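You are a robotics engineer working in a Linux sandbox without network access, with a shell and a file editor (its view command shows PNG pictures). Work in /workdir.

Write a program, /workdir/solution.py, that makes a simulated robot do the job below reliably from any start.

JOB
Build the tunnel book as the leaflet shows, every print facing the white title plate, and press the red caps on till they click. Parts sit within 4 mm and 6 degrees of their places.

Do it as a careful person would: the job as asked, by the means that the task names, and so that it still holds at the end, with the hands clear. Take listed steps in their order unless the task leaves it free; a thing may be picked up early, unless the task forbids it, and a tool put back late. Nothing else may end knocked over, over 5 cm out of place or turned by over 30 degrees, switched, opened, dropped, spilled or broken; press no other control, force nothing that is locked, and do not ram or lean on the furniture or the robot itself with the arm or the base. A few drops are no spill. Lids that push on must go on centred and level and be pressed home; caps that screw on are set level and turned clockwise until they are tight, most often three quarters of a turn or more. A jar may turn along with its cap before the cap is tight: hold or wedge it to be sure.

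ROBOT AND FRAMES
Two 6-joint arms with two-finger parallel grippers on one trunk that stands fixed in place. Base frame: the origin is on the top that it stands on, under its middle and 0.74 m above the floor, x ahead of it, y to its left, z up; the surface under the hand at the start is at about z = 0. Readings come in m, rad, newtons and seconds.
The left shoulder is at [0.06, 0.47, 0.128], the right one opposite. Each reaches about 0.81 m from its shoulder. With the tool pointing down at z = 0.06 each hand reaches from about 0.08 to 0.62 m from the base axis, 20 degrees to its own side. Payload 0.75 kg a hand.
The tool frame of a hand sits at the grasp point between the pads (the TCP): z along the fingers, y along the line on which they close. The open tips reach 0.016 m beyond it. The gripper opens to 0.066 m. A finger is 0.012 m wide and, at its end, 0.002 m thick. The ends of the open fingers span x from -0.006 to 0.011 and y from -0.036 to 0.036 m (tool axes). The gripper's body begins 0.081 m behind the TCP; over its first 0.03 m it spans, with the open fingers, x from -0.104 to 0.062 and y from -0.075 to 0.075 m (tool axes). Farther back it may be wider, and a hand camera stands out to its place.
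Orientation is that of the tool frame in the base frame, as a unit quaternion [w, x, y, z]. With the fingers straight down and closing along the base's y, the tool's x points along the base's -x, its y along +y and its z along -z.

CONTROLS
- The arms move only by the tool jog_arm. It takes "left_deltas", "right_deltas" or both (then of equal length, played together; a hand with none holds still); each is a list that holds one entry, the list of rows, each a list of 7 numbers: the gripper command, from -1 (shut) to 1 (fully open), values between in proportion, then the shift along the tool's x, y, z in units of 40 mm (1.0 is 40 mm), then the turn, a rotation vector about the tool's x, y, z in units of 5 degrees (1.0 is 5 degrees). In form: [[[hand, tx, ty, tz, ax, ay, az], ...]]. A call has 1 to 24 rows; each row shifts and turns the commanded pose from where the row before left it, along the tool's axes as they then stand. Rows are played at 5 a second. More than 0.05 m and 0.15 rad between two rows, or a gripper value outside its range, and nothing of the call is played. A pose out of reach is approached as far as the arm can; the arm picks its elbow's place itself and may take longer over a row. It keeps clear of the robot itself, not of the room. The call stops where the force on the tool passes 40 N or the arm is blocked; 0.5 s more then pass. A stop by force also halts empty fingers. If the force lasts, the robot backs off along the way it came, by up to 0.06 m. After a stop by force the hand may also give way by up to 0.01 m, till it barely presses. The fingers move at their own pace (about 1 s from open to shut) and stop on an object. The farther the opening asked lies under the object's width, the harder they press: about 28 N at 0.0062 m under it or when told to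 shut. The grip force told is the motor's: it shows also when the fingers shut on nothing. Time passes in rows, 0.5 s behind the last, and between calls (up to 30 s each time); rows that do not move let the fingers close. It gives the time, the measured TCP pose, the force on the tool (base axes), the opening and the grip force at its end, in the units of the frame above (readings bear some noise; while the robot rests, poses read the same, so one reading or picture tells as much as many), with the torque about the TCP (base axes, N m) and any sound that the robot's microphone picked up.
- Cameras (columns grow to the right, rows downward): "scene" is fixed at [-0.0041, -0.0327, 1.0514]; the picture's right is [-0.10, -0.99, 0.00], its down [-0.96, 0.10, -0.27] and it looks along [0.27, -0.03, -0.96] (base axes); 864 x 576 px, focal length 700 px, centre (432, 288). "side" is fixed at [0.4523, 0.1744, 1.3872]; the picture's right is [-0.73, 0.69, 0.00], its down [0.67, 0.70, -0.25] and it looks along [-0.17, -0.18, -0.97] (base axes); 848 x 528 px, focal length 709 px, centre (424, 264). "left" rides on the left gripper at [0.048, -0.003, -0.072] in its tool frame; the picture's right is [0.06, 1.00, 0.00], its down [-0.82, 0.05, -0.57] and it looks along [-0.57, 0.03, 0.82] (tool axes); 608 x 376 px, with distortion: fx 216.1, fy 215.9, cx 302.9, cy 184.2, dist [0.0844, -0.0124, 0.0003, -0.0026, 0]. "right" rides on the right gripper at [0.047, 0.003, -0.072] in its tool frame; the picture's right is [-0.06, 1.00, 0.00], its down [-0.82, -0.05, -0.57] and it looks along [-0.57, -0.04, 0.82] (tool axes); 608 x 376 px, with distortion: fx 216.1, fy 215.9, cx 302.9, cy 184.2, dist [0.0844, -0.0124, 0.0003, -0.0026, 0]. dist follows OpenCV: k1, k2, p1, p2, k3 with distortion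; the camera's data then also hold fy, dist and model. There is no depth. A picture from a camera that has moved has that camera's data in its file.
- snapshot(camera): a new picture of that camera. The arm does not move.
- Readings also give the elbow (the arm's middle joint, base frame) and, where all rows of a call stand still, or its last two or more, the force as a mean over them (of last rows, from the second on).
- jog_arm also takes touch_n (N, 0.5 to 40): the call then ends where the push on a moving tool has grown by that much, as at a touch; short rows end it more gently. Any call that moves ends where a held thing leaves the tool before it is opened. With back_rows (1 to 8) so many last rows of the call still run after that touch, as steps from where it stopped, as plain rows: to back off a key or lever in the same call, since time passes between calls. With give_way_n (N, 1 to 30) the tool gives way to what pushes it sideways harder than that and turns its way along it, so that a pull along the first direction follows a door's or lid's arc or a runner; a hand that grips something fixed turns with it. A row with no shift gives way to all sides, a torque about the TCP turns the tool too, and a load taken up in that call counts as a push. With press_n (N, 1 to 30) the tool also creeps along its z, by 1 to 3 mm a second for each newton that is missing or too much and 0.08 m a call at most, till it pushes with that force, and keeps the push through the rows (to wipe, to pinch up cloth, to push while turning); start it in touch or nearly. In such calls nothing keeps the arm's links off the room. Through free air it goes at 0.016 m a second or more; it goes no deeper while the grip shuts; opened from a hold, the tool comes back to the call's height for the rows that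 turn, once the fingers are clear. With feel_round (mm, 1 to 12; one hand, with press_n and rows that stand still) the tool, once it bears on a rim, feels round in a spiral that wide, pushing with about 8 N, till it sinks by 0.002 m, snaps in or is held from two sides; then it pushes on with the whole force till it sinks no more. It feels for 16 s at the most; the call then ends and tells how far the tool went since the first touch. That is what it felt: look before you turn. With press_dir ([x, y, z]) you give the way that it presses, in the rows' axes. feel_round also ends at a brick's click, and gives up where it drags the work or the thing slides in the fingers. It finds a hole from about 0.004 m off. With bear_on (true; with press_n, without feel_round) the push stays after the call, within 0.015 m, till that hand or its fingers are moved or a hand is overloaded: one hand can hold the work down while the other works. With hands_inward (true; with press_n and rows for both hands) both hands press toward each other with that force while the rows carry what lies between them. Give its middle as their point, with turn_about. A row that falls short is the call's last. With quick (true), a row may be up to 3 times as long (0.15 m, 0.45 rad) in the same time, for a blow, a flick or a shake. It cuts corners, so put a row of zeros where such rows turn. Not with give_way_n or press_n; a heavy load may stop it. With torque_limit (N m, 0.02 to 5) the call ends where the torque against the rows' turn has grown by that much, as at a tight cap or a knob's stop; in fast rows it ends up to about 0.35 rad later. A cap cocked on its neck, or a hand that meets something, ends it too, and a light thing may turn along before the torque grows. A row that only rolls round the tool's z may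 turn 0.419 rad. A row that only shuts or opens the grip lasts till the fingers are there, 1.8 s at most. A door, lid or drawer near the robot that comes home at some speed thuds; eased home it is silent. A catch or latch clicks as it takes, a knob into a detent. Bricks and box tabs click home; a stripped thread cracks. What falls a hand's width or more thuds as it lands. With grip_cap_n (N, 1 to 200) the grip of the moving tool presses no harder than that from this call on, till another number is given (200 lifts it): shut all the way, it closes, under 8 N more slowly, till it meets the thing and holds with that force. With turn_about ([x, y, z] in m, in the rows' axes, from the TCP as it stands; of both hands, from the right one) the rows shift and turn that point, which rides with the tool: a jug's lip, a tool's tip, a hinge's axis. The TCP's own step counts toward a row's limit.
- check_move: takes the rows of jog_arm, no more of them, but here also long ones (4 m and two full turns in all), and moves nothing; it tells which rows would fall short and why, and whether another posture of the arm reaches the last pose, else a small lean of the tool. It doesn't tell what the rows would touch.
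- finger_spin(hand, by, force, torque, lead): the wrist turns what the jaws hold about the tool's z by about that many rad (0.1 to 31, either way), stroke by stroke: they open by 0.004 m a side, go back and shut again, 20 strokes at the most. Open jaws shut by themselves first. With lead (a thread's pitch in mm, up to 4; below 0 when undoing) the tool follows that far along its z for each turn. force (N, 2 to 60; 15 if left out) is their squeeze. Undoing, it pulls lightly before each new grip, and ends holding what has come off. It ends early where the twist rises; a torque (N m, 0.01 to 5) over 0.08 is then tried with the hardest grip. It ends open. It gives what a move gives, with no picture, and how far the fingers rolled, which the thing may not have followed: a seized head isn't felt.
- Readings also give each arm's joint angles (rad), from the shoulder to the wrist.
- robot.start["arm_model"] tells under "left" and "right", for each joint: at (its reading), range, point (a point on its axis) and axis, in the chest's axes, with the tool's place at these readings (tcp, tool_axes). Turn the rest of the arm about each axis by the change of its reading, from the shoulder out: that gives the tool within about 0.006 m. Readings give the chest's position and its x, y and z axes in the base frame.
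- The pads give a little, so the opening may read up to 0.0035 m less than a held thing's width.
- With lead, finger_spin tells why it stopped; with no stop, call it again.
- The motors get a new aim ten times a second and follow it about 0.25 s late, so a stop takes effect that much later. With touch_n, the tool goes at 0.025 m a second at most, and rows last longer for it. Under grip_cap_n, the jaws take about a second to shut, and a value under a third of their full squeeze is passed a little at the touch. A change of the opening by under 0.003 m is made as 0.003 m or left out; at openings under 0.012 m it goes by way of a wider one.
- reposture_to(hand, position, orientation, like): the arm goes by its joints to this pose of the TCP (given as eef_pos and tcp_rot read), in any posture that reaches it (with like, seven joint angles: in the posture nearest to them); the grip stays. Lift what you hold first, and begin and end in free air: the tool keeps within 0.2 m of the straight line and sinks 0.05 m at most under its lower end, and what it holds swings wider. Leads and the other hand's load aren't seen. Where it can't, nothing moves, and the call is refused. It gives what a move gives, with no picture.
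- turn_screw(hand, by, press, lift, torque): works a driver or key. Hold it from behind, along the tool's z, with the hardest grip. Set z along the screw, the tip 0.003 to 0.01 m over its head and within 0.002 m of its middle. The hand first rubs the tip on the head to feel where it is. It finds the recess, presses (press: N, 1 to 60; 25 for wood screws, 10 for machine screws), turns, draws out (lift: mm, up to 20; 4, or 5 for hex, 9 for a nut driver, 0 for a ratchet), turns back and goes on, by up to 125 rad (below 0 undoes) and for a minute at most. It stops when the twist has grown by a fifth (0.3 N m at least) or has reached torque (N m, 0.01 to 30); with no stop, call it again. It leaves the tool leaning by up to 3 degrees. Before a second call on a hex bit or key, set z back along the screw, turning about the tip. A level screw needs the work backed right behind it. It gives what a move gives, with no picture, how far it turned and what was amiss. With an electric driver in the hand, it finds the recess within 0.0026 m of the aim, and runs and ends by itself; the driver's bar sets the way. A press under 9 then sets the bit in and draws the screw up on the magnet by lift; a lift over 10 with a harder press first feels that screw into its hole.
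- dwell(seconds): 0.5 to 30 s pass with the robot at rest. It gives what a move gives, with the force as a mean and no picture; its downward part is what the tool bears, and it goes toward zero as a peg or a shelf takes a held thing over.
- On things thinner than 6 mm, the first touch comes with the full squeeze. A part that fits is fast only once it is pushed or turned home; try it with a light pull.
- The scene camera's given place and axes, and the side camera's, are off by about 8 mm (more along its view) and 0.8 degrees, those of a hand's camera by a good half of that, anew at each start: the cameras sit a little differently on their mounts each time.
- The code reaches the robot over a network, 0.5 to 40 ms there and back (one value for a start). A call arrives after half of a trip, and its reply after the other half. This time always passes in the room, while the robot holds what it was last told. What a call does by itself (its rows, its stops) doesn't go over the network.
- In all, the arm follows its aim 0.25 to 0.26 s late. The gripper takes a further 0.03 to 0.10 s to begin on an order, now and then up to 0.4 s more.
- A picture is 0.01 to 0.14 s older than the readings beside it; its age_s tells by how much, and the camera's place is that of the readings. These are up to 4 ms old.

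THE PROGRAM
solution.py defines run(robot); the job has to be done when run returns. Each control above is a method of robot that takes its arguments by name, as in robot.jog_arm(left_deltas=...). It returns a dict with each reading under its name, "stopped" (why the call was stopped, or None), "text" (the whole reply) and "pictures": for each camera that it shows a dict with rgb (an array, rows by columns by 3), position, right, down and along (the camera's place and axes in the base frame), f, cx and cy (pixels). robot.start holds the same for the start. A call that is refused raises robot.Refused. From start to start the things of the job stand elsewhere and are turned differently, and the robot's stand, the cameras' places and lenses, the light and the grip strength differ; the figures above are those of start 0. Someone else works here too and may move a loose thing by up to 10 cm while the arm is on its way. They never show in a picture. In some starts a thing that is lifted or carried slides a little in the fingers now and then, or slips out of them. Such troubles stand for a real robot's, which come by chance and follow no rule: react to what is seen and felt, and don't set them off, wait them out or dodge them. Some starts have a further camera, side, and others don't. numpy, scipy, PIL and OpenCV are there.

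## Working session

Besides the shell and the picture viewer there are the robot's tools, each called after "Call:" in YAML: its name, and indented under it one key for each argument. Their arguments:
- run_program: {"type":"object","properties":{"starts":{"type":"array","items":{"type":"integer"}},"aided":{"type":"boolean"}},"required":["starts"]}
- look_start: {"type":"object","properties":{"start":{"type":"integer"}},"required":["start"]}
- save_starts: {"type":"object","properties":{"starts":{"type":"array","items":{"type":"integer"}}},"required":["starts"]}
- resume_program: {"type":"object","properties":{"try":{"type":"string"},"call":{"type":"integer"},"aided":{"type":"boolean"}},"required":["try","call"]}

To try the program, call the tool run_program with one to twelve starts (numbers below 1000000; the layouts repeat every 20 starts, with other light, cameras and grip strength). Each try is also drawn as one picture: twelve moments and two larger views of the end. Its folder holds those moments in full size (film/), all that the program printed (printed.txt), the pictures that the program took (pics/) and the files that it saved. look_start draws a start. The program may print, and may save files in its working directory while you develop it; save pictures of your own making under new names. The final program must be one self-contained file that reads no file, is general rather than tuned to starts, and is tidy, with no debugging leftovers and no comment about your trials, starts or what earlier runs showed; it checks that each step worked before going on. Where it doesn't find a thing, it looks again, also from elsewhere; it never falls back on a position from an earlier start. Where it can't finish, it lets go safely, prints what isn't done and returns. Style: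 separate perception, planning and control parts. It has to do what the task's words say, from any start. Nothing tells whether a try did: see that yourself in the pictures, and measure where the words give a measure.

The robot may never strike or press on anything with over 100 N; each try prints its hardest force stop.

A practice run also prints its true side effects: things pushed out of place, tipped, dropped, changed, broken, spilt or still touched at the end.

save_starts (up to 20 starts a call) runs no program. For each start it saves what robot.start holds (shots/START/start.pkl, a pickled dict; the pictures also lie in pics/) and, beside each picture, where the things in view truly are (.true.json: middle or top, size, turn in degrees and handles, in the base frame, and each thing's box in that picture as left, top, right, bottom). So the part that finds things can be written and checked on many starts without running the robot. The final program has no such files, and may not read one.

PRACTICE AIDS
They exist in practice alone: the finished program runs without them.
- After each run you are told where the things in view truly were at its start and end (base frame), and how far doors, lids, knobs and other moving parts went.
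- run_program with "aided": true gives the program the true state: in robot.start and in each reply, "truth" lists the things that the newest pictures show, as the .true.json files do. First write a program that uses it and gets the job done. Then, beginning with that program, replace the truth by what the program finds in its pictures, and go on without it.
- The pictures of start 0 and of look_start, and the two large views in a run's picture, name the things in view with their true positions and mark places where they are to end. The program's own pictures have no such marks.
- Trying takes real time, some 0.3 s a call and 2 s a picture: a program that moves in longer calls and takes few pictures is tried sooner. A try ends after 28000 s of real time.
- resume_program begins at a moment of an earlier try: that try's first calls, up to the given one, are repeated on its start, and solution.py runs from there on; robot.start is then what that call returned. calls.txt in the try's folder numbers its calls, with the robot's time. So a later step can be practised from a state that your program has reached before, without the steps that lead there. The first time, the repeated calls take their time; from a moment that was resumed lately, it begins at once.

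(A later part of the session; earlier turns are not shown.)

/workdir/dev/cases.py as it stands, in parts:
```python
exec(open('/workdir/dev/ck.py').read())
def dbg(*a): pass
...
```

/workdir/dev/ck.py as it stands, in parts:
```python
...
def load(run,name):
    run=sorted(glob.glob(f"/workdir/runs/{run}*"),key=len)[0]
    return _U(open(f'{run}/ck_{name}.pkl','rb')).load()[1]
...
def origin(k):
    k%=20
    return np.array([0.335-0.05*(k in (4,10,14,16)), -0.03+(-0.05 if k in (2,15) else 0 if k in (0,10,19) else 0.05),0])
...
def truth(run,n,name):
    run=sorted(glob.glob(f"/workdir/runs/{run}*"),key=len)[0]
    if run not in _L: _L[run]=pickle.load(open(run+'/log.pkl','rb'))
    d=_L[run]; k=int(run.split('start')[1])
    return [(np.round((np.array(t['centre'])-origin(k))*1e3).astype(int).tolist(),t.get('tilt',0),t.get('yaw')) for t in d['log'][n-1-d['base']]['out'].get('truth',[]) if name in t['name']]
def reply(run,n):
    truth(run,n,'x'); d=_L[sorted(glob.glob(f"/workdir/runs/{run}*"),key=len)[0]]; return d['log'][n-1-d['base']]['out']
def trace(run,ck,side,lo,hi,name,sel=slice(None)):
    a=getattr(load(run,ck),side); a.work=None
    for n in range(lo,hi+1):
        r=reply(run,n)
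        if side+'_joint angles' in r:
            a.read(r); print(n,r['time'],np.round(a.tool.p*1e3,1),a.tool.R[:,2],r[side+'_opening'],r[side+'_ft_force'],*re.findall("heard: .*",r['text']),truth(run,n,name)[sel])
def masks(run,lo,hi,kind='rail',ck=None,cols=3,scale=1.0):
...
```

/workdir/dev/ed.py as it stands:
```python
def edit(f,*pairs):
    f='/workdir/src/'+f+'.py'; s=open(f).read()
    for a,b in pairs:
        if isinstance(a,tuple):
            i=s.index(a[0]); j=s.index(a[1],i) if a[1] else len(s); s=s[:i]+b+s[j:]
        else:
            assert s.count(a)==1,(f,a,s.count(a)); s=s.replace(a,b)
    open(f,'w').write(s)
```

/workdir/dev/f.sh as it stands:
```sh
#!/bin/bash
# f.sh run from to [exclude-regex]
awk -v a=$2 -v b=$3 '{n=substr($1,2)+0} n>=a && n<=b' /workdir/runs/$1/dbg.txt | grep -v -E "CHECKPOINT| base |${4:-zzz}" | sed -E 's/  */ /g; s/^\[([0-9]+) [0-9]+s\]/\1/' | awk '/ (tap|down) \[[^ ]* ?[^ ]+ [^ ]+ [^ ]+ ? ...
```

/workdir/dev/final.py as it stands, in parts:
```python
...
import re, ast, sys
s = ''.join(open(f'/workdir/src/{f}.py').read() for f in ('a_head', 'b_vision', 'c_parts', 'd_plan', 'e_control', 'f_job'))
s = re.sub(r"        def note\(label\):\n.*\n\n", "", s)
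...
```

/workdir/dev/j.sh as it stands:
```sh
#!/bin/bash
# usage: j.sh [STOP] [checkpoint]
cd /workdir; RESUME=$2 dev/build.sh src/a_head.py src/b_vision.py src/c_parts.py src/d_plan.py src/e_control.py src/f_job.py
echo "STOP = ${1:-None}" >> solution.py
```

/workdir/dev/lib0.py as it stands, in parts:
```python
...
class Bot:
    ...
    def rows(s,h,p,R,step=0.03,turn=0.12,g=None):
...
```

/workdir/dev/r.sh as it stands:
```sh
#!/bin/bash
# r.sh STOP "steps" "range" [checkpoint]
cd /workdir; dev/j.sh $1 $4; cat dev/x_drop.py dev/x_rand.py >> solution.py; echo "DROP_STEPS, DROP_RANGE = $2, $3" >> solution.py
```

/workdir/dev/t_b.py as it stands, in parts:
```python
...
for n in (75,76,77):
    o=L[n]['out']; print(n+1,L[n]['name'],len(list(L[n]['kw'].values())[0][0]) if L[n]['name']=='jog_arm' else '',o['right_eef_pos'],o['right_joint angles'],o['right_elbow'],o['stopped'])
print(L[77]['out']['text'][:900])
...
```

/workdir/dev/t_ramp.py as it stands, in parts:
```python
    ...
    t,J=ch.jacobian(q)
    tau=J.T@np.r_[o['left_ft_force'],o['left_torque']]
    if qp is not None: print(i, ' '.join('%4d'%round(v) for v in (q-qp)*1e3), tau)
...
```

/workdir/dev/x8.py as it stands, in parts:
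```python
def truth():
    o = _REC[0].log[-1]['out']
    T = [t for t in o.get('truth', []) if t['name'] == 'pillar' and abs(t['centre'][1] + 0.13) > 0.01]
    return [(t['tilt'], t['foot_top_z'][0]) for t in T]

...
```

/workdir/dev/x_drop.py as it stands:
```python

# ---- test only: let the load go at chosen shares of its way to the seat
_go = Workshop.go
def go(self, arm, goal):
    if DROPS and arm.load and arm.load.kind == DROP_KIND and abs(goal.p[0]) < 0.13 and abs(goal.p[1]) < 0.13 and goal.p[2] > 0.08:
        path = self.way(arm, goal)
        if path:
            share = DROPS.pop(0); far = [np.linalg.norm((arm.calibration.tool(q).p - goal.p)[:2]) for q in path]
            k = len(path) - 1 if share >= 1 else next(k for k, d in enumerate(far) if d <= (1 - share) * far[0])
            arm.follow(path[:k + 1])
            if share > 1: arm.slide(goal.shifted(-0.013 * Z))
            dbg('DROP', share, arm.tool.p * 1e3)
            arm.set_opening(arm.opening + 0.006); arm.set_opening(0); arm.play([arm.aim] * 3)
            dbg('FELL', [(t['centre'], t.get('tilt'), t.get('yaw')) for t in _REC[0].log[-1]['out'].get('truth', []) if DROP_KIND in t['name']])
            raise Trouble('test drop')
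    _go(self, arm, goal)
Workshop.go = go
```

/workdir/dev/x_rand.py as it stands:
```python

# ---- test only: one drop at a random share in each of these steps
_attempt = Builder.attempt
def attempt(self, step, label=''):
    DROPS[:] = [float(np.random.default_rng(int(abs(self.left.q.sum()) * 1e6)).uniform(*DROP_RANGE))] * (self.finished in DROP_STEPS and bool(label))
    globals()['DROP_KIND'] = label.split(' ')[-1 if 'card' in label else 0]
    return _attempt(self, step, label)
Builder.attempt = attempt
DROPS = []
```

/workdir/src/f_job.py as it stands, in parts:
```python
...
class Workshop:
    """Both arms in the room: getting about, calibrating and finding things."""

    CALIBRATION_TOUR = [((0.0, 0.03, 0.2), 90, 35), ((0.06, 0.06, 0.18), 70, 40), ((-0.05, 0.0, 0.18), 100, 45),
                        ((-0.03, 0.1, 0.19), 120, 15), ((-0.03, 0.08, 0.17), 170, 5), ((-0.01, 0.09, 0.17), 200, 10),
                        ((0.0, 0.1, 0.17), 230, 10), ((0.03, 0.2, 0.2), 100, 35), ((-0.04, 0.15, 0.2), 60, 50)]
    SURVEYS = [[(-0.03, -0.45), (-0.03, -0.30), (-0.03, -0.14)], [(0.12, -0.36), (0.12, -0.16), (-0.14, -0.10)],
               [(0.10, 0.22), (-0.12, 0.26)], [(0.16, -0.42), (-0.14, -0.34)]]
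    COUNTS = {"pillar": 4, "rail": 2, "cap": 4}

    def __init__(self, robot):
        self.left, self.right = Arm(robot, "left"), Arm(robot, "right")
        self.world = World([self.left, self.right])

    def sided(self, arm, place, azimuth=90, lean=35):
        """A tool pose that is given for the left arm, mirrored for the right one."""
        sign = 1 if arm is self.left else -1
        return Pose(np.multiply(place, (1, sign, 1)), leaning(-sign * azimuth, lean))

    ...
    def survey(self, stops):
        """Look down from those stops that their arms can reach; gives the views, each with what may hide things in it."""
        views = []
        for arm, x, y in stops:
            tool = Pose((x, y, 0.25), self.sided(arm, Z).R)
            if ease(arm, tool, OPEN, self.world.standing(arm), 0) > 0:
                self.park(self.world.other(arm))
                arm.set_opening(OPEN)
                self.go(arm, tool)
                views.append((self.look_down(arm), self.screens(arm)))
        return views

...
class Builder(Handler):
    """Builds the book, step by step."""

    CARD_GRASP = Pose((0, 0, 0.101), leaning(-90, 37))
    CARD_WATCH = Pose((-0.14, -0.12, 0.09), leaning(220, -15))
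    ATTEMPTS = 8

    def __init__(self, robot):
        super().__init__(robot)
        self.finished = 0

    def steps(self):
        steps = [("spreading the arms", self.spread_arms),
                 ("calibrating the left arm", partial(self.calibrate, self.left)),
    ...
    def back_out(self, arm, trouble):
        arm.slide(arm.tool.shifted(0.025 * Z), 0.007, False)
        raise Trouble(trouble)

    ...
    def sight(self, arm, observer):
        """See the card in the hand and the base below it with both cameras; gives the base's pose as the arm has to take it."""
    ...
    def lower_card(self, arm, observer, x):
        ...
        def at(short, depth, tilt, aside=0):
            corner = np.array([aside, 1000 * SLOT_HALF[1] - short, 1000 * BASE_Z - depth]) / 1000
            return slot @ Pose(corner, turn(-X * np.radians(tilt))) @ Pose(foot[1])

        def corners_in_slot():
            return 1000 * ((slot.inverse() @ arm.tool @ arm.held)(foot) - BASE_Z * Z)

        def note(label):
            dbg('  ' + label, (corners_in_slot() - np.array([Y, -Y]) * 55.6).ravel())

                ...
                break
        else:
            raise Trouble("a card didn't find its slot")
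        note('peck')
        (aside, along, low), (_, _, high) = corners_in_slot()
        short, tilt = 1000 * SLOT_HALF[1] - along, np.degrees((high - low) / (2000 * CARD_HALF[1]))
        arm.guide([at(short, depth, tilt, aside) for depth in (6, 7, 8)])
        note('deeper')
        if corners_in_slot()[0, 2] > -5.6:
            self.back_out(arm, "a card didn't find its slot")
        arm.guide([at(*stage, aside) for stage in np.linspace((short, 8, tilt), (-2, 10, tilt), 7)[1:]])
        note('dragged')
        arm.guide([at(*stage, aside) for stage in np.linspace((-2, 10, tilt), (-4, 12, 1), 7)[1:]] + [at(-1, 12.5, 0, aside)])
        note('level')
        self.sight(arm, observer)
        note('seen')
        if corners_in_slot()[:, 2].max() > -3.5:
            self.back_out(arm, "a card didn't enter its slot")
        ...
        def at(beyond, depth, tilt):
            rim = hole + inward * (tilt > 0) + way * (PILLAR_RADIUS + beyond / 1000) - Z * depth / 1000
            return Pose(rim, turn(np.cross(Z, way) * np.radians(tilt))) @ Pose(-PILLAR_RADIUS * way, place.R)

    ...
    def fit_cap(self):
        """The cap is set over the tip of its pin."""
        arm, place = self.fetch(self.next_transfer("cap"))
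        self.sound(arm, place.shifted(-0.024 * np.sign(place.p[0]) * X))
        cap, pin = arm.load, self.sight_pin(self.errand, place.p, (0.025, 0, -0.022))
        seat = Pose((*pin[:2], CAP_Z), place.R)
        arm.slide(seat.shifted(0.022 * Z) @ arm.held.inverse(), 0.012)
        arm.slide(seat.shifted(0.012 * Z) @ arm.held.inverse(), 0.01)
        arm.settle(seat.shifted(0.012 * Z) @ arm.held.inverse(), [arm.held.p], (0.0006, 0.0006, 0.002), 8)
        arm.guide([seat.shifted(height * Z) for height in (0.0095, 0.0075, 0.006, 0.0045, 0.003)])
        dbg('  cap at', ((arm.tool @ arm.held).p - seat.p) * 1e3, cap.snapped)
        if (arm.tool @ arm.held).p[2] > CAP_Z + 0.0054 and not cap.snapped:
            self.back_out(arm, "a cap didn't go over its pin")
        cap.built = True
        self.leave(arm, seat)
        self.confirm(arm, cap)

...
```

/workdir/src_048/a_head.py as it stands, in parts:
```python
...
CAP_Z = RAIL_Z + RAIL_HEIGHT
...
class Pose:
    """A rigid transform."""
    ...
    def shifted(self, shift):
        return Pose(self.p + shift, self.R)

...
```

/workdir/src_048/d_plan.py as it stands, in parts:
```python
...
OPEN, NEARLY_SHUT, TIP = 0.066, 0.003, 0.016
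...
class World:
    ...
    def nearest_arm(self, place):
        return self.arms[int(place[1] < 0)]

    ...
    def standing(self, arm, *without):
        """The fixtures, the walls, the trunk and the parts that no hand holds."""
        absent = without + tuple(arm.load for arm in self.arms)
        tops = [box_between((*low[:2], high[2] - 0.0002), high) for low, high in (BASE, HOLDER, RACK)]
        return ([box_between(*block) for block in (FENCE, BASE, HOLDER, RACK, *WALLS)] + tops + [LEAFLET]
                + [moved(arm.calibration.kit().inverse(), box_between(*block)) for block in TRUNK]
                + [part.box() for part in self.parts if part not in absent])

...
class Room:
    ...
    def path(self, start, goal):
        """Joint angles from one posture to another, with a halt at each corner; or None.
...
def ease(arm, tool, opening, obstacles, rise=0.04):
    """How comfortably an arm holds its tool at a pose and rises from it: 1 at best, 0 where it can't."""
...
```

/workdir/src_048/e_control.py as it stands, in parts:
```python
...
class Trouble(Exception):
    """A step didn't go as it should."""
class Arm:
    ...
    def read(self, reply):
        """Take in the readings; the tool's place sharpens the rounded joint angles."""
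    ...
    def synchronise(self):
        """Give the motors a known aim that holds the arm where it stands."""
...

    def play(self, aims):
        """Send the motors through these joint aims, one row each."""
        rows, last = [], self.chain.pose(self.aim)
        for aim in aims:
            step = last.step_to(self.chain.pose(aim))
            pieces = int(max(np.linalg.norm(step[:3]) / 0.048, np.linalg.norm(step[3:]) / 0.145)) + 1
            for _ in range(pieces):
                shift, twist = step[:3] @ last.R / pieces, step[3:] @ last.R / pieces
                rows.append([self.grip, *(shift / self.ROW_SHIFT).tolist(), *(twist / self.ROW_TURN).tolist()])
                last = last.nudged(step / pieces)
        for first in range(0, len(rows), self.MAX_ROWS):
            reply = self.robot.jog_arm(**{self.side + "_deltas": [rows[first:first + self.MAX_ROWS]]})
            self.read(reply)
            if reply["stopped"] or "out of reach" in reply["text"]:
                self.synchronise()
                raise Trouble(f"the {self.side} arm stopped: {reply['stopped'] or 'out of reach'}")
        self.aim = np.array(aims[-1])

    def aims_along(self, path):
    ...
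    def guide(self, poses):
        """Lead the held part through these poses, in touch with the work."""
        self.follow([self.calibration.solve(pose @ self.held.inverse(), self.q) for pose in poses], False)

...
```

```bash
cd /workdir; dev/f.sh 048_start102 100 124 "STEP"; echo; dev/f.sh 048_start109 522 540 "STEP"; echo; dev/f.sh 048_start104 536 576 "STEP|locate| go "; python3 - <<'E'
exec(open('/workdir/dev/ck.py').read())
for r,n in (('048_start102',116),('048_start109',529)):
    print(reply(r,n-1).get('right_joint angles'), reply(r,n-2).get('right_joint angles')); o=reply(r,n); print(o['right_joint angles'], [l for l in o['text'].split('\n') if 'reach' in l])
E
```

```text
100 put cap 48 48 [-0.4 0.2 0.2 -0.6 0.5 1.2]
100 allot cap [ 76.6 -100. -100. -100. 85. -100. -100. -100. 85. 85. 85. 85. 85. 85. 85. 85. ]
100 shift right cap [-174.5 -205.4 1. ] [-225. -50.6 0.5] [0. 0. 1.] 1.00
100 go right [-174.6 -205.4 59. ] 13
102 before cap 7 48 [ 3.3 1. 0. -0.1 -0.5 0.1]
102 TROUBLE a cap isn't where it was
103 go right [ -84.5 -255.4 250. ] 16
106 locate right 123 137 [-0.8 0.3 -0.9 0.3 -4.5 0.4]
106 go right [-174.5 -255.4 250. ] 8
108 locate right 95 123 [ 0.1 -0. -0.2 3.1 -5.2 2.4]
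108 go right [-205.6 -236.3 48.6] 23
111 locate right 22 28 [ 1.8 0.4 -1.3 -3.3 9.3 -2.5]
111 inspect cap [-223.5 -265. -0.5] -> [-222.4 -263.3 0.4] [-0. 0. 1.] 48 48
111 allot rail [ 85. -100. 85. 85.]
111 allot cap [-100. 76.6 -100. -100. -100. 85. -100. -100. 85. 85. 85. 85. 85. 85. 85. 85. ]
111 shift right cap [-222.4 -263.3 0.4] [-225. -50.6 0.5] [0. 0. 1.] 1.00
112 go right [-219.2 -260.7 59.5] 7
114 before cap 48 48 [ 0.7 0.1 -0.7 2.3 -4.5 0.7]
115 settled 0 [-0.4 -0.2 0.8]
117 TROUBLE the right arm stopped: out of reach
117 allot rail [ 85. -100. 85. 85.]
117 allot cap [-100. 76.6 -100. -100. -100. 85. -100. -100. 85. 85. 85. 85. 85. 85. 85. 85. ]
117 shift right cap [-221.7 -263.3 -0.3] [-225. -50.6 0.5] [0. 0. 1.] 0.93
117 go right [-222.7 -259.3 58.8] 20
120 before cap 48 48 [-0.8 0.6 -0.1 5. 0.1 -0.3]
121 settled 0 [-0. -0.5 -0.6]
122 settled 0 [-0.1 -0.1 -0.5]
123 gripped 16.70

523 locate left 114 128 [-1.1 -1. -0.2 0.1 -1.5 -0.6]
525 go right [ 90. 18.5 250. ] 24
528 locate right 108 123 [-1.6 -2.2 -2.3 -0.4 2.6 -0.8]
528 go right [ -0. 18.5 250. ] 13
530 TROUBLE the right arm stopped: out of reach
532 go left [ 90. 118.5 250. ] 11
534 locate left 104 111 [ 0. -1.9 -0.8 4.5 0.3 2.2]
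534 go left [ -0. 118.5 250. ] 8
536 locate left 145 154 [-0.5 -0.6 -0. 0.1 -0.6 0.6]
536 go left [-90. 118.5 250. ] 7
538 locate left 115 127 [-1.2 -0.8 0.1 0.2 -3.5 -1.5]
539 go right [ -0. 18.5 250. ] 15

536 pin 84 110 [ 0.7 1.9 -0. ] [-71.3 69.6 147. ]
540 before rail 71 71 [-0.2 2.3 0.1 6. 0.5 -3.2]
541 settled 0 [ 0.7 -1.4 0.6]
545 settled 2 [ 1.5 -1. 5.3]
546 TROUBLE the fingers met something at a rail
546 allot rail [ 65.2 -100. 83.6 85. ]
549 pin 95 110 [-0. 0. 0.1] [ 72.6 69.2 147.1]
551 pin 104 110 [ 0. -0.1 0. ] [-71.2 69.6 147.1]
555 before rail 24 71 [ 3.3 -0.5 -0.1 0.3 0.2 3.3]
555 TROUBLE a rail isn't where it was
574 inspect rail [-162.6 16.5 7.6] -> [-164.6 16.7 -0.8] [0. 0. 1.] 429 494
574 allot rail [-100. -100. -100. 85.]
574 shift left rail [-164.6 16.7 -0.8] [-185. 138.5 0.5] [0. 0. 1.] 0.94
[0.963, -0.279, 0.0, 2.578, 0.206, 1.18, 0.201] None
[0.965, -0.255, 0.0, 2.588, 0.206, 1.145, 0.194] ["right hand out of reach, approached as far as the arm can: row 2 (row 2: the arm would meet the robot's body; short by 0.005 m and 0.0 rad)"]
None [0.819, 0.867, 0.0, 0.216, 0.429, 1.571, 2.525]
[0.819, 0.894, 0.0, 0.199, 0.429, 1.583, 2.534] ['right hand out of reach, approached as far as the arm can: row 1 (row 1: the arm is stretched; short by 0.009 m and 0.017 rad)']
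```

```bash
cd /workdir && python3 - <<'E'
exec(open('/workdir/dev/ck.py').read())
trace('048_start104','17','left',539,548,'rail')
def dbg(*a): pass
for r in ('048_start100','048_start102','048_start103','048_start104','048_start110'):
    B=load(r,'5'); W=B.world
    print(r,[[round(ease(W.nearest_arm(s),Pose((*s,0.25),B.sided(W.nearest_arm(s),Z).R),OPEN,W.standing(W.nearest_arm(s)),0),2).__float__() for s in st] for st in B.SURVEYS])
E
```

```text
539 855.1 [-185.    66.8   59.4] [-0.   -0.01 -1.  ] 0.0435 [0.2, -2.9, 6.1] [([0, -272, 23], 0, -90.0), ([-186, 68, 5], 0, -180.0)]
541 855.9 [-185.2   67.5   44.6] [-0. -0. -1.] 0.0435 [-0.3, -3.3, 5.1] [([0, -272, 23], 0, -90.0), ([-164, 17, 5], 0, -177.0)]
542 857.5 [-184.5   68.1   25.3] [ 0.   -0.01 -1.  ] 0.0432 [-0.3, -4.2, 20.0] [([0, -272, 23], 0, -90.0), ([-164, 17, 5], 0, -177.0)]
543 858.2 [-184.5   68.1   25.3] [ 0.   -0.01 -1.  ] 0.0435 [1.1, -5.5, 18.7] [([0, -272, 23], 0, -90.0), ([-164, 17, 5], 0, -177.0)]
544 858.9 [-184.6   68.    25.3] [ 0.   -0.01 -1.  ] 0.0435 [0.4, -3.5, 23.2] [([0, -272, 23], 0, -90.0), ([-164, 17, 5], 0, -178.0)]
545 859.6 [-184.6   68.    25.3] [ 0.   -0.01 -1.  ] 0.0435 [0.6, 4.4, 22.3] [([0, -272, 23], 0, -90.0), ([-164, 17, 5], 0, -178.0)]
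546 860.8 [-187.7   71.7   53.3] [-0.01  0.01 -1.  ] 0.0435 [0.3, 0.7, -8.6] [([0, -272, 23], 0, -90.0), ([-164, 17, 5], 0, -178.0)]
547 862.0 [-188.    72.    53.8] [-0.01  0.01 -1.  ] 0.0656 [-0.1, 1.6, -9.1] [([0, -272, 23], 0, -90.0), ([-164, 17, 5], 0, -178.0)]
548 867.1 [ 91.1  31.5 184.6] [-0.02  0.01 -1.  ] 0.0656 [-16.7, 22.2, -10.8] [([0, -272, 23], 0, -90.0), ([-164, 17, 5], 0, -178.0)]
048_start100 [[0.0, 1.0, 1.0], [1.0, 1.0, 1.0], [1.0, 1.0], [0.81, 1.0]]
048_start102 [[0.0, 1.0, 1.0], [1.0, 1.0, 1.0], [1.0, 1.0], [0.81, 1.0]]
048_start103 [[0.0, 1.0, 1.0], [1.0, 1.0, 1.0], [1.0, 1.0], [0.81, 1.0]]
048_start104 [[0.0, 1.0, 1.0], [1.0, 1.0, 1.0], [1.0, 1.0], [0.81, 0.0]]
048_start110 [[0.0, 1.0, 1.0], [1.0, 1.0, 1.0], [1.0, 1.0], [0.81, 1.0]]
```

```bash
cd /workdir && python3 - <<'E'
exec(open('/workdir/dev/ed.py').read())
edit('f_job',("[[(-0.03, -0.45), (-0.03, -0.30)","[[(-0.03, -0.30)"),("self.world.standing(arm), 0) > 0:","self.world.standing(arm), 0) > 0.5:"))
E
for r in 100 109 110 115; do grep -B9 "TROUBLE a cap didn't go" runs/048_start$r/dbg.txt | grep -v -E "down|CHECK" | sed -E 's/  */ /g; s/^\[([0-9]+) [0-9]+s\]/\1/' | cut -c1-120; done; grep -h "cap at" runs/048*/dbg.txt | sed -E 's/.*cap at//; s/  */ /g' | tr '\n' ';'
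```

```text
713 in hand 26 30 [ 0.3 0.2 -0.4 -22.6 29.8 -0.3] at [ 47.9 -68.1 139. ]
716 in hand 28 29 [ 0. 0.3 0.1 58.3 -65.6 0.5] at [ 89. -51.7 171.8]
716 pin 33 56 [-0.3 0.4 0. ] [ 70.9 -68.7 147.1]
723 settled 5 [-0.6 -0.1 -1.5]
724 cap at [ 0.3 -0.8 5.4] False
725 TROUBLE a cap didn't go over its pin
641 in hand 30 30 [ 0.3 0.1 -1.5 13.7 -17.3 -0. ] at [ 48.4 68.4 139. ]
644 in hand 29 29 [ 0.1 0.1 0. 10.2 -12.6 -0.2] at [ 91. 86.6 164.8]
644 pin 31 56 [ 1. -2.5 0. ] [ 73.7 66.2 147. ]
648 settled 2 [ 0.1 -0.1 0. ]
649 cap at [-0.3 -0.7 7.3] False
650 TROUBLE a cap didn't go over its pin
626 in hand 26 30 [ -0. 0. 0.4 27.5 -28.4 -0.6] at [ 48.3 68.5 139. ]
629 in hand 25 30 [ 0.1 0.1 -0.1 -9.3 22.9 2.8] at [ 53.6 53.1 168.9]
629 pin 33 56 [-0.8 0.3 0. ] [ 72.8 68.4 147. ]
631 settled 0 [0. 0.1 0.9]
632 cap at [ 0.5 -0.4 6.1] False
633 TROUBLE a cap didn't go over its pin
674 in hand 31 31 [-0.1 0.2 -0.3 11.8 -1.8 -0.2] at [ 49.9 66.7 139. ]
677 in hand 31 31 [ 0.1 0.1 0. 8.4 -1.4 -0.4] at [ 73.1 92.5 163.9]
677 pin 33 56 [1.5 1. 0.1] [ 71.5 68.5 147. ]
680 settled 1 [-0.3 0.1 -0.6]
681 cap at [-0. -2.1 7.7] False
682 TROUBLE a cap didn't go over its pin
--
754 in hand 31 32 [ -0.8 -0.4 -1.6 -38.4 82.8 2.6] at [-49. 66.6 139. ]
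757 in hand 29 32 [ 0.6 0.4 0.2 10.5 -37. 1.2] at [-50.8 76.5 168.4]
757 pin 25 56 [ 0.7 -0.2 0. ] [-72.4 68.3 147.1]
763 settled 4 [ 0.6 -0.4 0.7]
764 cap at [0.9 0.1 6.9] False
765 TROUBLE a cap didn't go over its pin
 [ 0.8 -0.4 4.1] False; [-0.5 0.6 4. ] False; [ 0.3 -0.8 5.4] False; [0.7 0.3 3. ] False; [ 1. -0.3 2.7] False; [ 0.3 -0. 3.8] False; [0.1 0.1 2.6] False; [ 0.3 -0.1 4.1] False; [0.6 0.3 2.7] False; [-0.7 -0.3 3.3] False; [-1.2 -0.2 2.5] False; [-0.1 -0.1 2.8] False; [-0.2 0. 3.1] False; [-0.3 -0.9 4.3] False; [-1. -0.6 1.8] False; [-0.4 0.7 4.1] False; [0.6 1.1 1.8] False; [-0.8 0.2 3. ] False; [-0.2 -0.7 2.6] False; [-0.5 -0.2 3.4] False; [0.4 0.4 5.3] False; [-0.3 -0.7 7.3] False; [ 0.8 -0.4 3.9] False; [ 0.4 -0.5 1.9] False; [-0.3 -1. 3.3] False; [0. 0.1 1.4] False; [ 0.5 -0.4 6.1] False; [ 0.4 -0.8 2. ] False; [-0.4 -0.1 1.2] False; [0.6 0.4 4.1] False; [1.1 0.4 3.2] False; [-0. -2.1 7.7] False; [-0.4 -1. 1.3] False; [0.9 0.1 6.9] False; [-0.1 1.1 2.9] False; [-0. 1. 5.2] False; [-0.3 -0.2 2. ] False;
```

```bash
cd /workdir && python3 - <<'E'
exec(open('/workdir/dev/ck.py').read())
for d in sorted(glob.glob('/workdir/runs/04[28]_*')):
    run=os.path.basename(d); L=open(d+'/dbg.txt').read().split('\n')
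    for i,l in enumerate(L):
        if ' cap at ' in l:
            n=int(l[1:].split()[0]); at=np.array(l.split('[')[2].split(']')[0].split(),float)
            pin=np.array(next(x for x in L[i::-1] if '  pin ' in x).split('[')[3].split(']')[0].split(),float)
            near=lambda n,k: np.array(min(truth(run,n,k),key=lambda t:np.linalg.norm(np.array(t[0][:2])-pin[:2]))[0])
            if at[2]>4.05:
                c=min(truth(run,n,'cap'),key=lambda t:np.linalg.norm(np.array(t[0][:2])-pin[:2]))
                print(run[4:],n,at,'pin',pin[:2],'pillar',near(n,'pillar')[:2],'cap before',near(n-1,'cap'),'after',c[:2],'FAIL' if 'TROUBLE' in L[i+1] else '', reply(run,n)[('left' if pin[1]>0 else 'right')+'_ft_force'][2])
E
```

```text
start44 719 [-0.5 -0.6  4.6] pin [ 72.4 -67.1] pillar [ 72 -68] cap before [ 73 -67 160] after ([72, -69, 153], 1)  5.6
start62 731 [-0.7  1.   7.5] pin [ 70.9 -67.9] pillar [ 72 -67] cap before [ 70 -68 161] after ([70, -67, 155], 2) FAIL 8.2
start100 632 [ 0.8 -0.4  4.1] pin [72.1 68.1] pillar [72 68] cap before [ 72  68 159] after ([73, 68, 152], 1)  6.8
start100 724 [ 0.3 -0.8  5.4] pin [ 70.9 -68.7] pillar [ 71 -69] cap before [ 70 -69 158] after ([71, -69, 153], 2) FAIL 5.5
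start102 770 [ 0.3 -0.1  4.1] pin [ 71.5 -68.8] pillar [ 71 -69] cap before [ 71 -70 160] after ([71, -70, 152], 4)  6.7
start104 758 [-0.3 -0.9  4.3] pin [72.7 68.6] pillar [72 68] cap before [ 72  69 161] after ([72, 68, 153], 4)  5.5
start104 845 [-0.4  0.7  4.1] pin [ 71.9 -67.9] pillar [ 72 -67] cap before [ 71 -67 158] after ([71, -67, 152], 2)  5.8
start107 863 [0.4 0.4 5.3] pin [-72.1 -67.2] pillar [-72 -68] cap before [-72 -67 158] after ([-71, -67, 153], 1)  6.5
start109 649 [-0.3 -0.7  7.3] pin [73.7 66.2] pillar [72 68] cap before [ 74  66 160] after ([74, 65, 156], 2) FAIL 8.9
start110 632 [ 0.5 -0.4  6.1] pin [72.8 68.4] pillar [72 68] cap before [ 73  69 161] after ([73, 68, 154], 2) FAIL 4.5
start110 743 [0.6 0.4 4.1] pin [ 71.6 -67.9] pillar [ 72 -68] cap before [ 72 -68 160] after ([72, -68, 152], 0)  4.8
start115 681 [-0.  -2.1  7.7] pin [71.5 68.5] pillar [71 68] cap before [ 72  68 159] after ([72, 66, 156], 1) FAIL 6.2
start115 764 [0.9 0.1 6.9] pin [-72.4  68.3] pillar [-72  69] cap before [-73  67 161] after ([-73, 68, 156], 3) FAIL 7.9
start115 844 [-0.   1.   5.2] pin [ 71.3 -67.6] pillar [ 71 -67] cap before [ 72 -68 160] after ([71, -67, 153], 1)  4.9
```

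```bash
cd /workdir && python3 - <<'E'
exec(open('/workdir/dev/ed.py').read())
edit('f_job',(("        arm.guide([seat.shifted(height * Z) for height in (0.0095","        cap.built = True"),
'''        for heights in ((0.0095, 0.0075, 0.006, 0.0045, 0.003), (0.0022, 0.0015)):
            arm.guide([seat.shifted(height * Z) for height in heights])
            dbg('  cap at', ((arm.tool @ arm.held).p - seat.p) * 1e3, cap.snapped)
            if (arm.tool @ arm.held).p[2] < CAP_Z + 0.0052 or cap.snapped:
                break
        else:
            self.back_out(arm, "a cap didn't go over its pin")
'''))
E
for r in 104 107 109 115; do grep -B22 "TROUBLE a card" runs/048_start$r/dbg.txt | tac | awk '/TROUBLE/{p=1} p{print} / go /{p=0}' | tac | grep -v -E "CHECK| base | go " | sed -E 's/  */ /g; s/^\[([0-9]+) [0-9]+s\]/\1/' | awk '/ tap /{sub(/^[0-9]+ tap /,""); printf "%s ",$0; t=1; next} {if(t)print ""; t=0; print}' | cut -c1-200; done
```

```text
287 in hand 58 73 [ -0.1 -1.5 0.6 -24.2 -2.5 -1.8] at [-52.2 -5.8 73.6]
290 settled 2 [ 0.2 0. 0.4 -0.3 0. 0.5]
[-52.9 51.1 40.3] [-54.6 52.5 39.9] [-55.7 51.5 39.1] [-53.8 52.1 38.5] [-55.6 52.5 38.1] 
296 peck [-0.6 -3.1 -3.9 -1.2 -0.9 10.9]
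297 deeper [ 1. -4.9 -7.9 1.3 -2.5 8.2]
298 dragged [ 0.9 0.9 -7.8 1.6 3.3 8.1]
299 level [ 3.1 -6.9 2. 3.9 -5.6 7.4]
301 in hand 69 92 [ -0.4 19. 3.2 195.7 4.1 4. ] at [-51.8 12.7 49.9]
301 seen [ 2.6 11.5 15.9 3.8 13.9 -0.2]
302 TROUBLE a card didn't enter its slot
[-28.7 50. 40.6] [-28.9 48.1 40.9] [-31.8 45.7 40.5] [-33.2 46.1 41.1] [-33.2 46.6 39.7] [-33.2 46.4 41.3] [-34.1 46.7 40.3] [-35. 46.7 39.8] 
280 settled 1 [-0.5 -0.5 1.1 -0.1 -0.5 0.7]
[-28.5 50.7 39.9] [-29.3 51.6 39.8] [-30.3 51.4 39.6] [-32.1 51. 39. ] [-34.7 51.1 38.5] [-35. 50.5 38.2] 
287 peck [-2.2 -5.5 -3.8 -2.8 -3.3 11.3]
288 deeper [-2.1 -9.1 -5.9 -2.2 -6.8 10.1]
289 dragged [-3. -3.4 -4.3 -3.4 -1. 12.4]
290 level [-2.2 -3.5 -6.8 -2.2 -2.3 -4.8]
292 in hand 79 92 [-0. 7.1 -0.1 83. -1.9 -3.3] at [-35. 4.6 36.1]
292 seen [-2. 3.5 -2.4 -2.4 4.9 -9.5]
293 TROUBLE a card didn't enter its slot
326 in hand 84 93 [ -0. -1.9 1.2 -32.3 -3.1 -5.3] at [-52. -6.4 69.6]
327 settled 0 [ 0.1 -1. -0.9 -0. -1. -0.9]
[-52.7 49.8 40. ] [-53.1 50.2 39.9] [-52.7 48.8 39.9] [-53.2 49.1 39.8] [-54.9 48. 39.2] [-55.6 47.1 39.7] [-55.7 47.4 38.6] [-56.5 46.3 40. ] [-57.5 45.5 40.8] 
340 settled 1 [ 1. -0.6 -1.1 0.7 -0.7 -1.3]
[-49.3 52.1 39.5] [-50.4 52.2 38.6] [-49.8 53.1 38.5] [-51.3 52.3 38.6] [-53.5 52.6 38.1] 
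346 peck [ 1.3 -3.4 -3.9 1.4 -1.1 11. ]
347 deeper [ 3.4 -5.8 -5.2 3.8 -3.4 10.7]
348 TROUBLE a card didn't find its slot
351 in hand 72 89 [ 0.1 6.3 -0.2 60. -1. -4.5] at [-49.7 2.3 71.3]
355 settled 3 [-0.3 0.1 -0.6 -0.6 0.1 -0.6]
[-53.9 52.4 39.2] [-54.4 52. 38.9] [-55. 51.7 38.7] [-54.8 51.6 38.7] [-56.2 52.3 37.2] 
361 peck [-1.4 -3.8 -4.8 -2.3 -1.6 10.3]
362 deeper [-1.2 -5.4 -6.7 -0.6 -3.1 8.8]
363 dragged [-0.8 -1.3 -4.4 -0.4 1.1 11.8]
364 level [ 0.2 -3.5 -6.9 0.4 -2.3 -5.6]
366 in hand 80 92 [ 0. 6.4 1.3 83.5 0.8 -1.2] at [-54.5 4.1 37. ]
366 seen [ 0.3 2.8 -1. 0.4 4.3 -8.9]
367 TROUBLE a card didn't enter its slot
227 in hand 81 88 [ -0.2 -1.1 1.3 -27.1 -2.4 -2.9] at [-30.3 -5.4 72.5]
230 settled 2 [-0.5 -0.4 -0.6 -0.6 -0.4 -0.8]
[-30.3 48.3 40.6] [-31.1 49.9 39.8] [-31.7 49.8 39.5] [-33.6 49. 38.6] [-34.2 48.3 37.5] 
236 peck [-1.4 -7.4 -4.5 -2. -5.1 11.5]
237 deeper [ 0.6 -8.9 -6.5 0.6 -6.5 10.1]
238 dragged [ 0.3 0.7 -8.3 0.5 3.1 8.2]
239 level [ 4.1 -3.4 3. 5.2 -2.1 6.9]
241 in hand 71 96 [ 0.2 18.1 0. 172.4 1.7 9.3] at [-28. 15.6 47. ]
241 seen [ 3.8 14.2 12.5 5.9 16.5 -2.6]
242 TROUBLE a card didn't enter its slot
211 in hand 62 84 [ -0.5 -1.2 1. -13.9 -0.1 -2.4] at [-10.2 -7.4 74. ]
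212 settled 0 [ 0.8 -0.5 0.1 0.3 -0.5 0. ]
[-6.8 53.8 40.9] [-7.6 53.5 40.9] [-9.7 54.9 37.6] 
216 peck [ 0.8 -0.9 -4.3 0.3 1.3 10.9]
217 deeper [-1.2 -1.7 -4.8 -1. 0.7 11.7]
218 TROUBLE a card didn't find its slot
```

```bash
cd /workdir && cat > dev/t_cardtrace.py <<'E'
exec(open('/workdir/dev/ck.py').read())
def ct(run,lo,hi,name):
    k=int(run.split('start')[1]); print(run,name)
    for n in range(lo,hi+1):
        r=reply(run,n); t=[t for t in r.get('truth',[]) if name in t['name']]
        if t and 'left_ft_force' in r: print('  ',n,np.round((np.array(t[0]['centre'])-origin(k))*1e3),'tilt',t[0].get('tilt'),'yaw',t[0]['yaw'],'foot',t[0]['foot_top_z'][0],r['left_ft_force'])
E
python3 - <<'E'
exec(open('/workdir/dev/t_cardtrace.py').read())
ct('048_start104',290,299,'black'); ct('048_start107',284,290,'green'); ct('048_start107',359,364,'black'); ct('048_start109',234,239,'green'); ct('048_start115',214,217,'teal')
E
```

```text
048_start104 black
   290 [-51.   6. 115.] tilt 8 yaw -90.0 foot 0.055 [-0.6, -1.3, -0.5]
   291 [-51.   6. 107.] tilt 8 yaw -91.0 foot 0.048 [0.0, 0.8, 4.6]
   292 [-51.   6. 100.] tilt 6 yaw -90.0 foot 0.042 [-1.1, 0.8, 7.7]
   293 [-52.   7.  99.] tilt 5 yaw -91.0 foot 0.042 [-2.4, 4.5, 6.7]
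   294 [-53.   7.  98.] tilt 5 yaw -91.0 foot 0.042 [-4.8, 7.1, 4.0]
   295 [-52.   8.  98.] tilt 4 yaw -91.0 foot 0.042 [0.8, 0.3, 6.0]
   296 [-53.   8.  97.] tilt 3 yaw -91.0 foot 0.042 [-4.4, 7.3, 2.9]
   297 [-53.  11.  95.] tilt 1 yaw -90.0 foot 0.042 [2.7, -1.0, 10.2]
   298 [-53.  16.  95.] tilt 1 yaw -90.0 foot 0.042 [6.9, -12.3, 2.7]
   299 [-53.   5. 102.] tilt 9 yaw -89.0 foot 0.041 [-4.7, 13.8, 11.0]
048_start107 green
   284 [-29.   6.  99.] tilt 6 yaw -90.0 foot 0.042 [1.4, -1.1, 6.9]
   285 [-30.   6.  99.] tilt 5 yaw -91.0 foot 0.042 [-3.1, 4.2, 5.7]
   286 [-32.   6.  98.] tilt 4 yaw -91.0 foot 0.042 [-5.6, 8.2, 3.0]
   287 [-32.   6.  98.] tilt 4 yaw -91.0 foot 0.042 [-5.5, 6.3, 3.2]
   288 [-33.   4.  96.] tilt 3 yaw -91.0 foot 0.042 [3.8, -5.9, 7.8]
   289 [-34.   9.  98.] tilt 5 yaw -91.0 foot 0.042 [7.4, -13.8, 0.7]
   290 [-34.   2.  90.] tilt 5 yaw -90.0 foot 0.033 [-7.4, 7.2, 1.4]
048_start107 black
   359 [-53.   7.  98.] tilt 4 yaw -90.0 foot 0.042 [-1.8, 2.9, 4.6]
   360 [-53.   6.  98.] tilt 4 yaw -91.0 foot 0.042 [0.9, 0.1, 4.8]
   361 [-55.   7.  97.] tilt 4 yaw -91.0 foot 0.04 [-1.9, 5.4, 2.0]
   362 [-55.   6.  95.] tilt 3 yaw -90.0 foot 0.039 [4.0, -5.3, 6.2]
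   363 [-55.   9.  97.] tilt 6 yaw -90.0 foot 0.039 [6.5, -13.3, 1.0]
   364 [-55.  -0.  89.] tilt 4 yaw -90.0 foot 0.033 [-6.6, 7.2, 0.6]
048_start109 green
   234 [-30.   5.  99.] tilt 5 yaw -91.0 foot 0.042 [0.2, 2.0, 5.8]
   235 [-31.   4.  98.] tilt 4 yaw -91.0 foot 0.042 [-6.8, 9.7, 2.8]
   236 [-31.   4.  97.] tilt 3 yaw -91.0 foot 0.042 [-3.0, 5.1, 3.5]
   237 [-31.   5.  96.] tilt 2 yaw -90.0 foot 0.042 [5.5, -6.7, 8.4]
   238 [-32.  16.  95.] tilt 1 yaw -90.0 foot 0.042 [9.5, -12.1, 0.8]
   239 [-31.   6. 102.] tilt 9 yaw -89.0 foot 0.041 [-7.8, 13.4, 8.6]
048_start115 teal
   214 [ -7.   7. 101.] tilt 7 yaw -90.0 foot 0.042 [-1.9, 4.8, 6.6]
   215 [ -8.   7. 101.] tilt 8 yaw -90.0 foot 0.042 [-0.4, 1.8, 7.3]
   216 [-10.   8.  97.] tilt 7 yaw -90.0 foot 0.038 [-7.4, 9.9, 0.5]
   217 [-12.   8.  97.] tilt 7 yaw -90.0 foot 0.039 [2.2, -4.0, 5.0]
```

```bash
cd /workdir && cat > dev/t_deep.py <<'E'
exec(open('/workdir/dev/ck.py').read())
from collections import Counter
C=Counter(); rows=[]
for d in sorted(sum((glob.glob(f'/workdir/runs/{a}_*') for a in sys.argv[1:]),[])):
    run=os.path.basename(d); L=open(d+'/dbg.txt').read().split('\n'); taps=[]
    for i,l in enumerate(L):
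        if 'STEP' in l and ' card ' in l: name=l.split()[-3]
        if 'settled' in l: taps=[]
        if ' tap ' in l: taps.append(42-float(l.split('[')[2].split(']')[0].split()[2]))
        if ' deeper ' in l:
            n=int(l[1:].split()[0]); t=[t for t in reply(run,n)['truth'] if name in t['name']][0]
            end=next(x for x in L[i:] if 'TROUBLE' in x or 'confirm' in x)
            sudden=len(taps)>1 and taps[-1]-taps[-2]>1.2
            C[('first' if len(taps)==1 else 'sudden' if sudden else 'gradual',round(42-1e3*t['foot_top_z'][0]),'ok' if 'confirm' in end else end.split()[-3])]+=1
for k in sorted(C): print(k,C[k])
E
python3 dev/t_deep.py 042 048
```

```text
('first', 7, 'ok') 1
('first', 9, 'ok') 1
('first', 10, 'ok') 2
('first', 11, 'ok') 5
('first', 12, 'ok') 6
('first', 13, 'ok') 5
('first', 14, 'ok') 1
('first', 15, 'ok') 2
('gradual', 0, 'enter') 4
('gradual', 0, 'find') 1
('gradual', 8, 'ok') 1
('gradual', 10, 'ok') 1
('gradual', 11, 'ok') 1
('sudden', 3, 'enter') 1
('sudden', 3, 'find') 1
('sudden', 3, 'ok') 1
('sudden', 4, 'ok') 1
('sudden', 5, 'ok') 1
('sudden', 6, 'ok') 1
('sudden', 7, 'ok') 6
('sudden', 8, 'ok') 6
('sudden', 9, 'ok') 9
('sudden', 10, 'ok') 10
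('sudden', 11, 'ok') 8
('sudden', 12, 'ok') 4
('sudden', 13, 'ok') 6
('sudden', 14, 'ok') 4
('sudden', 16, 'ok') 1
```

```bash
cd /workdir && python3 - <<'E'
exec(open('/workdir/dev/ed.py').read())
edit('f_job',('''        def note(label):''','''        def corner_is_in():
            held = arm.held
            self.sight(arm, observer)
            note('checked')
            depth, arm.held = -corners_in_slot()[0, 2], held
            return depth > 3.5

        def note(label):'''),
("        if corners_in_slot()[0, 2] > -5.6:\n","        if corners_in_slot()[0, 2] > -5.6 or not corner_is_in():\n"),
("    ATTEMPTS = 8","    ATTEMPTS = 10"))
E
grep -B14 "TROUBLE a pillar" runs/048_start104/dbg.txt | grep -v -E "CHECK|down| go " | sed -E 's/  */ /g; s/^\[([0-9]+) [0-9]+s\]/\1/' | cut -c1-140;  dev/f.sh 048_start107 600 640 "STEP|locate| go " | cut -c1-140
```

```text
484 settled 2 [-1. -0.5 -0.8]
485 gripped 12.60
489 in hand 71 83 [ 1.7 2.1 -0.2 20.5 -12.4 4.3] at [-70.9 -75.2 64.9]
490 settled 0 [0.2 0.2 0.1]
496 in hand 69 88 [ 0.7 0.6 -0.9 11.3 -13.6 -0.6] at [-73.2 -76.6 42. ]
499 hole 30 30 [-0.6 0.9 0.1]
502 settled 2 [-0.3 -1. -0.9]
504 dragged [-0.9 0.3 0. ] [ 1. -1.1 -1.1]
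505 upright [ 2. 2.3 -2.2]
506 TROUBLE a pillar didn't enter its hole
604 inspect rail [-42.7 42.4 127.6] -> [-42.8 44.5 129.1] [-0. -0.1 1. ] 491 644
604 allot rail [ 69.5 -100. 59.2 85. ]
607 pin 99 110 [-0. 0.1 -0. ] [ 72.9 68.6 147. ]
609 pin 35 60 [ 0.2 3.7 -0.2] [-71.6 73.6 146.8]
611 pin 41 58 [ 0. 4. -0.2] [-71.7 73.8 146.8]
614 before rail 67 75 [ 0.7 0.7 -0.3 -0.5 -7.4 -2.8]
615 settled 0 [ 0.1 0.1 -0.9]
618 settled 2 [-0.2 0. -0.2]
620 gripped 30.90
624 in hand 59 62 [ 0.1 0.1 0.8 -15.5 10. 3.7] at [ 1.6 71.1 163.3]
625 settled 0 [-0. 0.5 -0.3 -0. 0.6 -0.1]
627 in hand 57 62 [-0.2 0.1 -0.3 6.8 14.7 2.1] at [ -0.1 71.5 144.9]
627 ends [-0.7 0.3 14. -0.7 0.3 15.8]
630 in hand 57 62 [-0.1 0.2 0.9 -9.4 13.4 -5.8] at [ 87.8 42.8 187.1]
630 pin 64 71 [ 0.5 -0. -0. ] [ 73.4 68.6 146.9]
632 in hand 60 62 [ 0. -0.2 -0. -2.5 -0.2 3.3] at [-53.5 41.2 174.4]
632 pin 19 68 [ 7.6 7.4 -0.9] [-64.2 81.2 145.9]
634 in hand 59 62 [-0. 0.1 0.5 -1.1 7. -2. ] at [-47.2 34.2 178.2]
634 pin 46 57 [ 0. -4.3 0.2] [-71.7 69.6 147. ]
636 in hand 60 62 [ 0.1 -0.1 -0.8 11.1 -10.5 2.5] at [ 1.7 68.5 166.5]
637 settled 0 [ 0.3 -0.5 -1.2 0.3 -0.5 -0.5]
639 in hand 56 62 [-0.4 0. -0.5 -6.1 -9.9 -1.6] at [ 0.7 69.5 140.8]
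639 ends [-0.2 0.4 11.9 -0.2 0.5 9.8]
```

```bash
cd /workdir && python3 - <<'E'
exec(open('/workdir/dev/ed.py').read())
edit('e_control',('''            reply = self.robot.jog_arm(**{self.side + "_deltas": [rows[first:first + self.MAX_ROWS]]})
            self.read(reply)
            if reply["stopped"] or "out of reach" in reply["text"]:
                self.synchronise()
                raise Trouble(f"the {self.side} arm stopped: {reply['stopped'] or 'out of reach'}")
        self.aim = np.array(aims[-1])
''','''            fault = self.jog(rows[first:first + self.MAX_ROWS])
            if fault:
                self.synchronise()
                raise Trouble(f"the {self.side} arm stopped: {fault}")
        self.aim = np.array(aims[-1])
'''),
('''    def play(self, aims):''','''    def jog(self, rows):
        """Play some rows; tells why they fell short, if they did."""
        try:
            reply = self.robot.jog_arm(**{self.side + "_deltas": [rows]})
        except self.robot.Refused as reason:
            return f"refused ({reason})"
        self.read(reply)
        return reply["stopped"] or ("out of reach" if "out of reach" in reply["text"] else None)

    def play(self, aims):'''))
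E
grep -h "CHECKPOINT 19" runs/048_start103/dbg.txt runs/048_start110/dbg.txt; dev/r.sh None "(19,20,21,22)" "(0.4,1.1)" runs/048_start103/ck_19.pkl
```

```text
[556 866s] CHECKPOINT 19 556
[601 910s] CHECKPOINT 19 601
```

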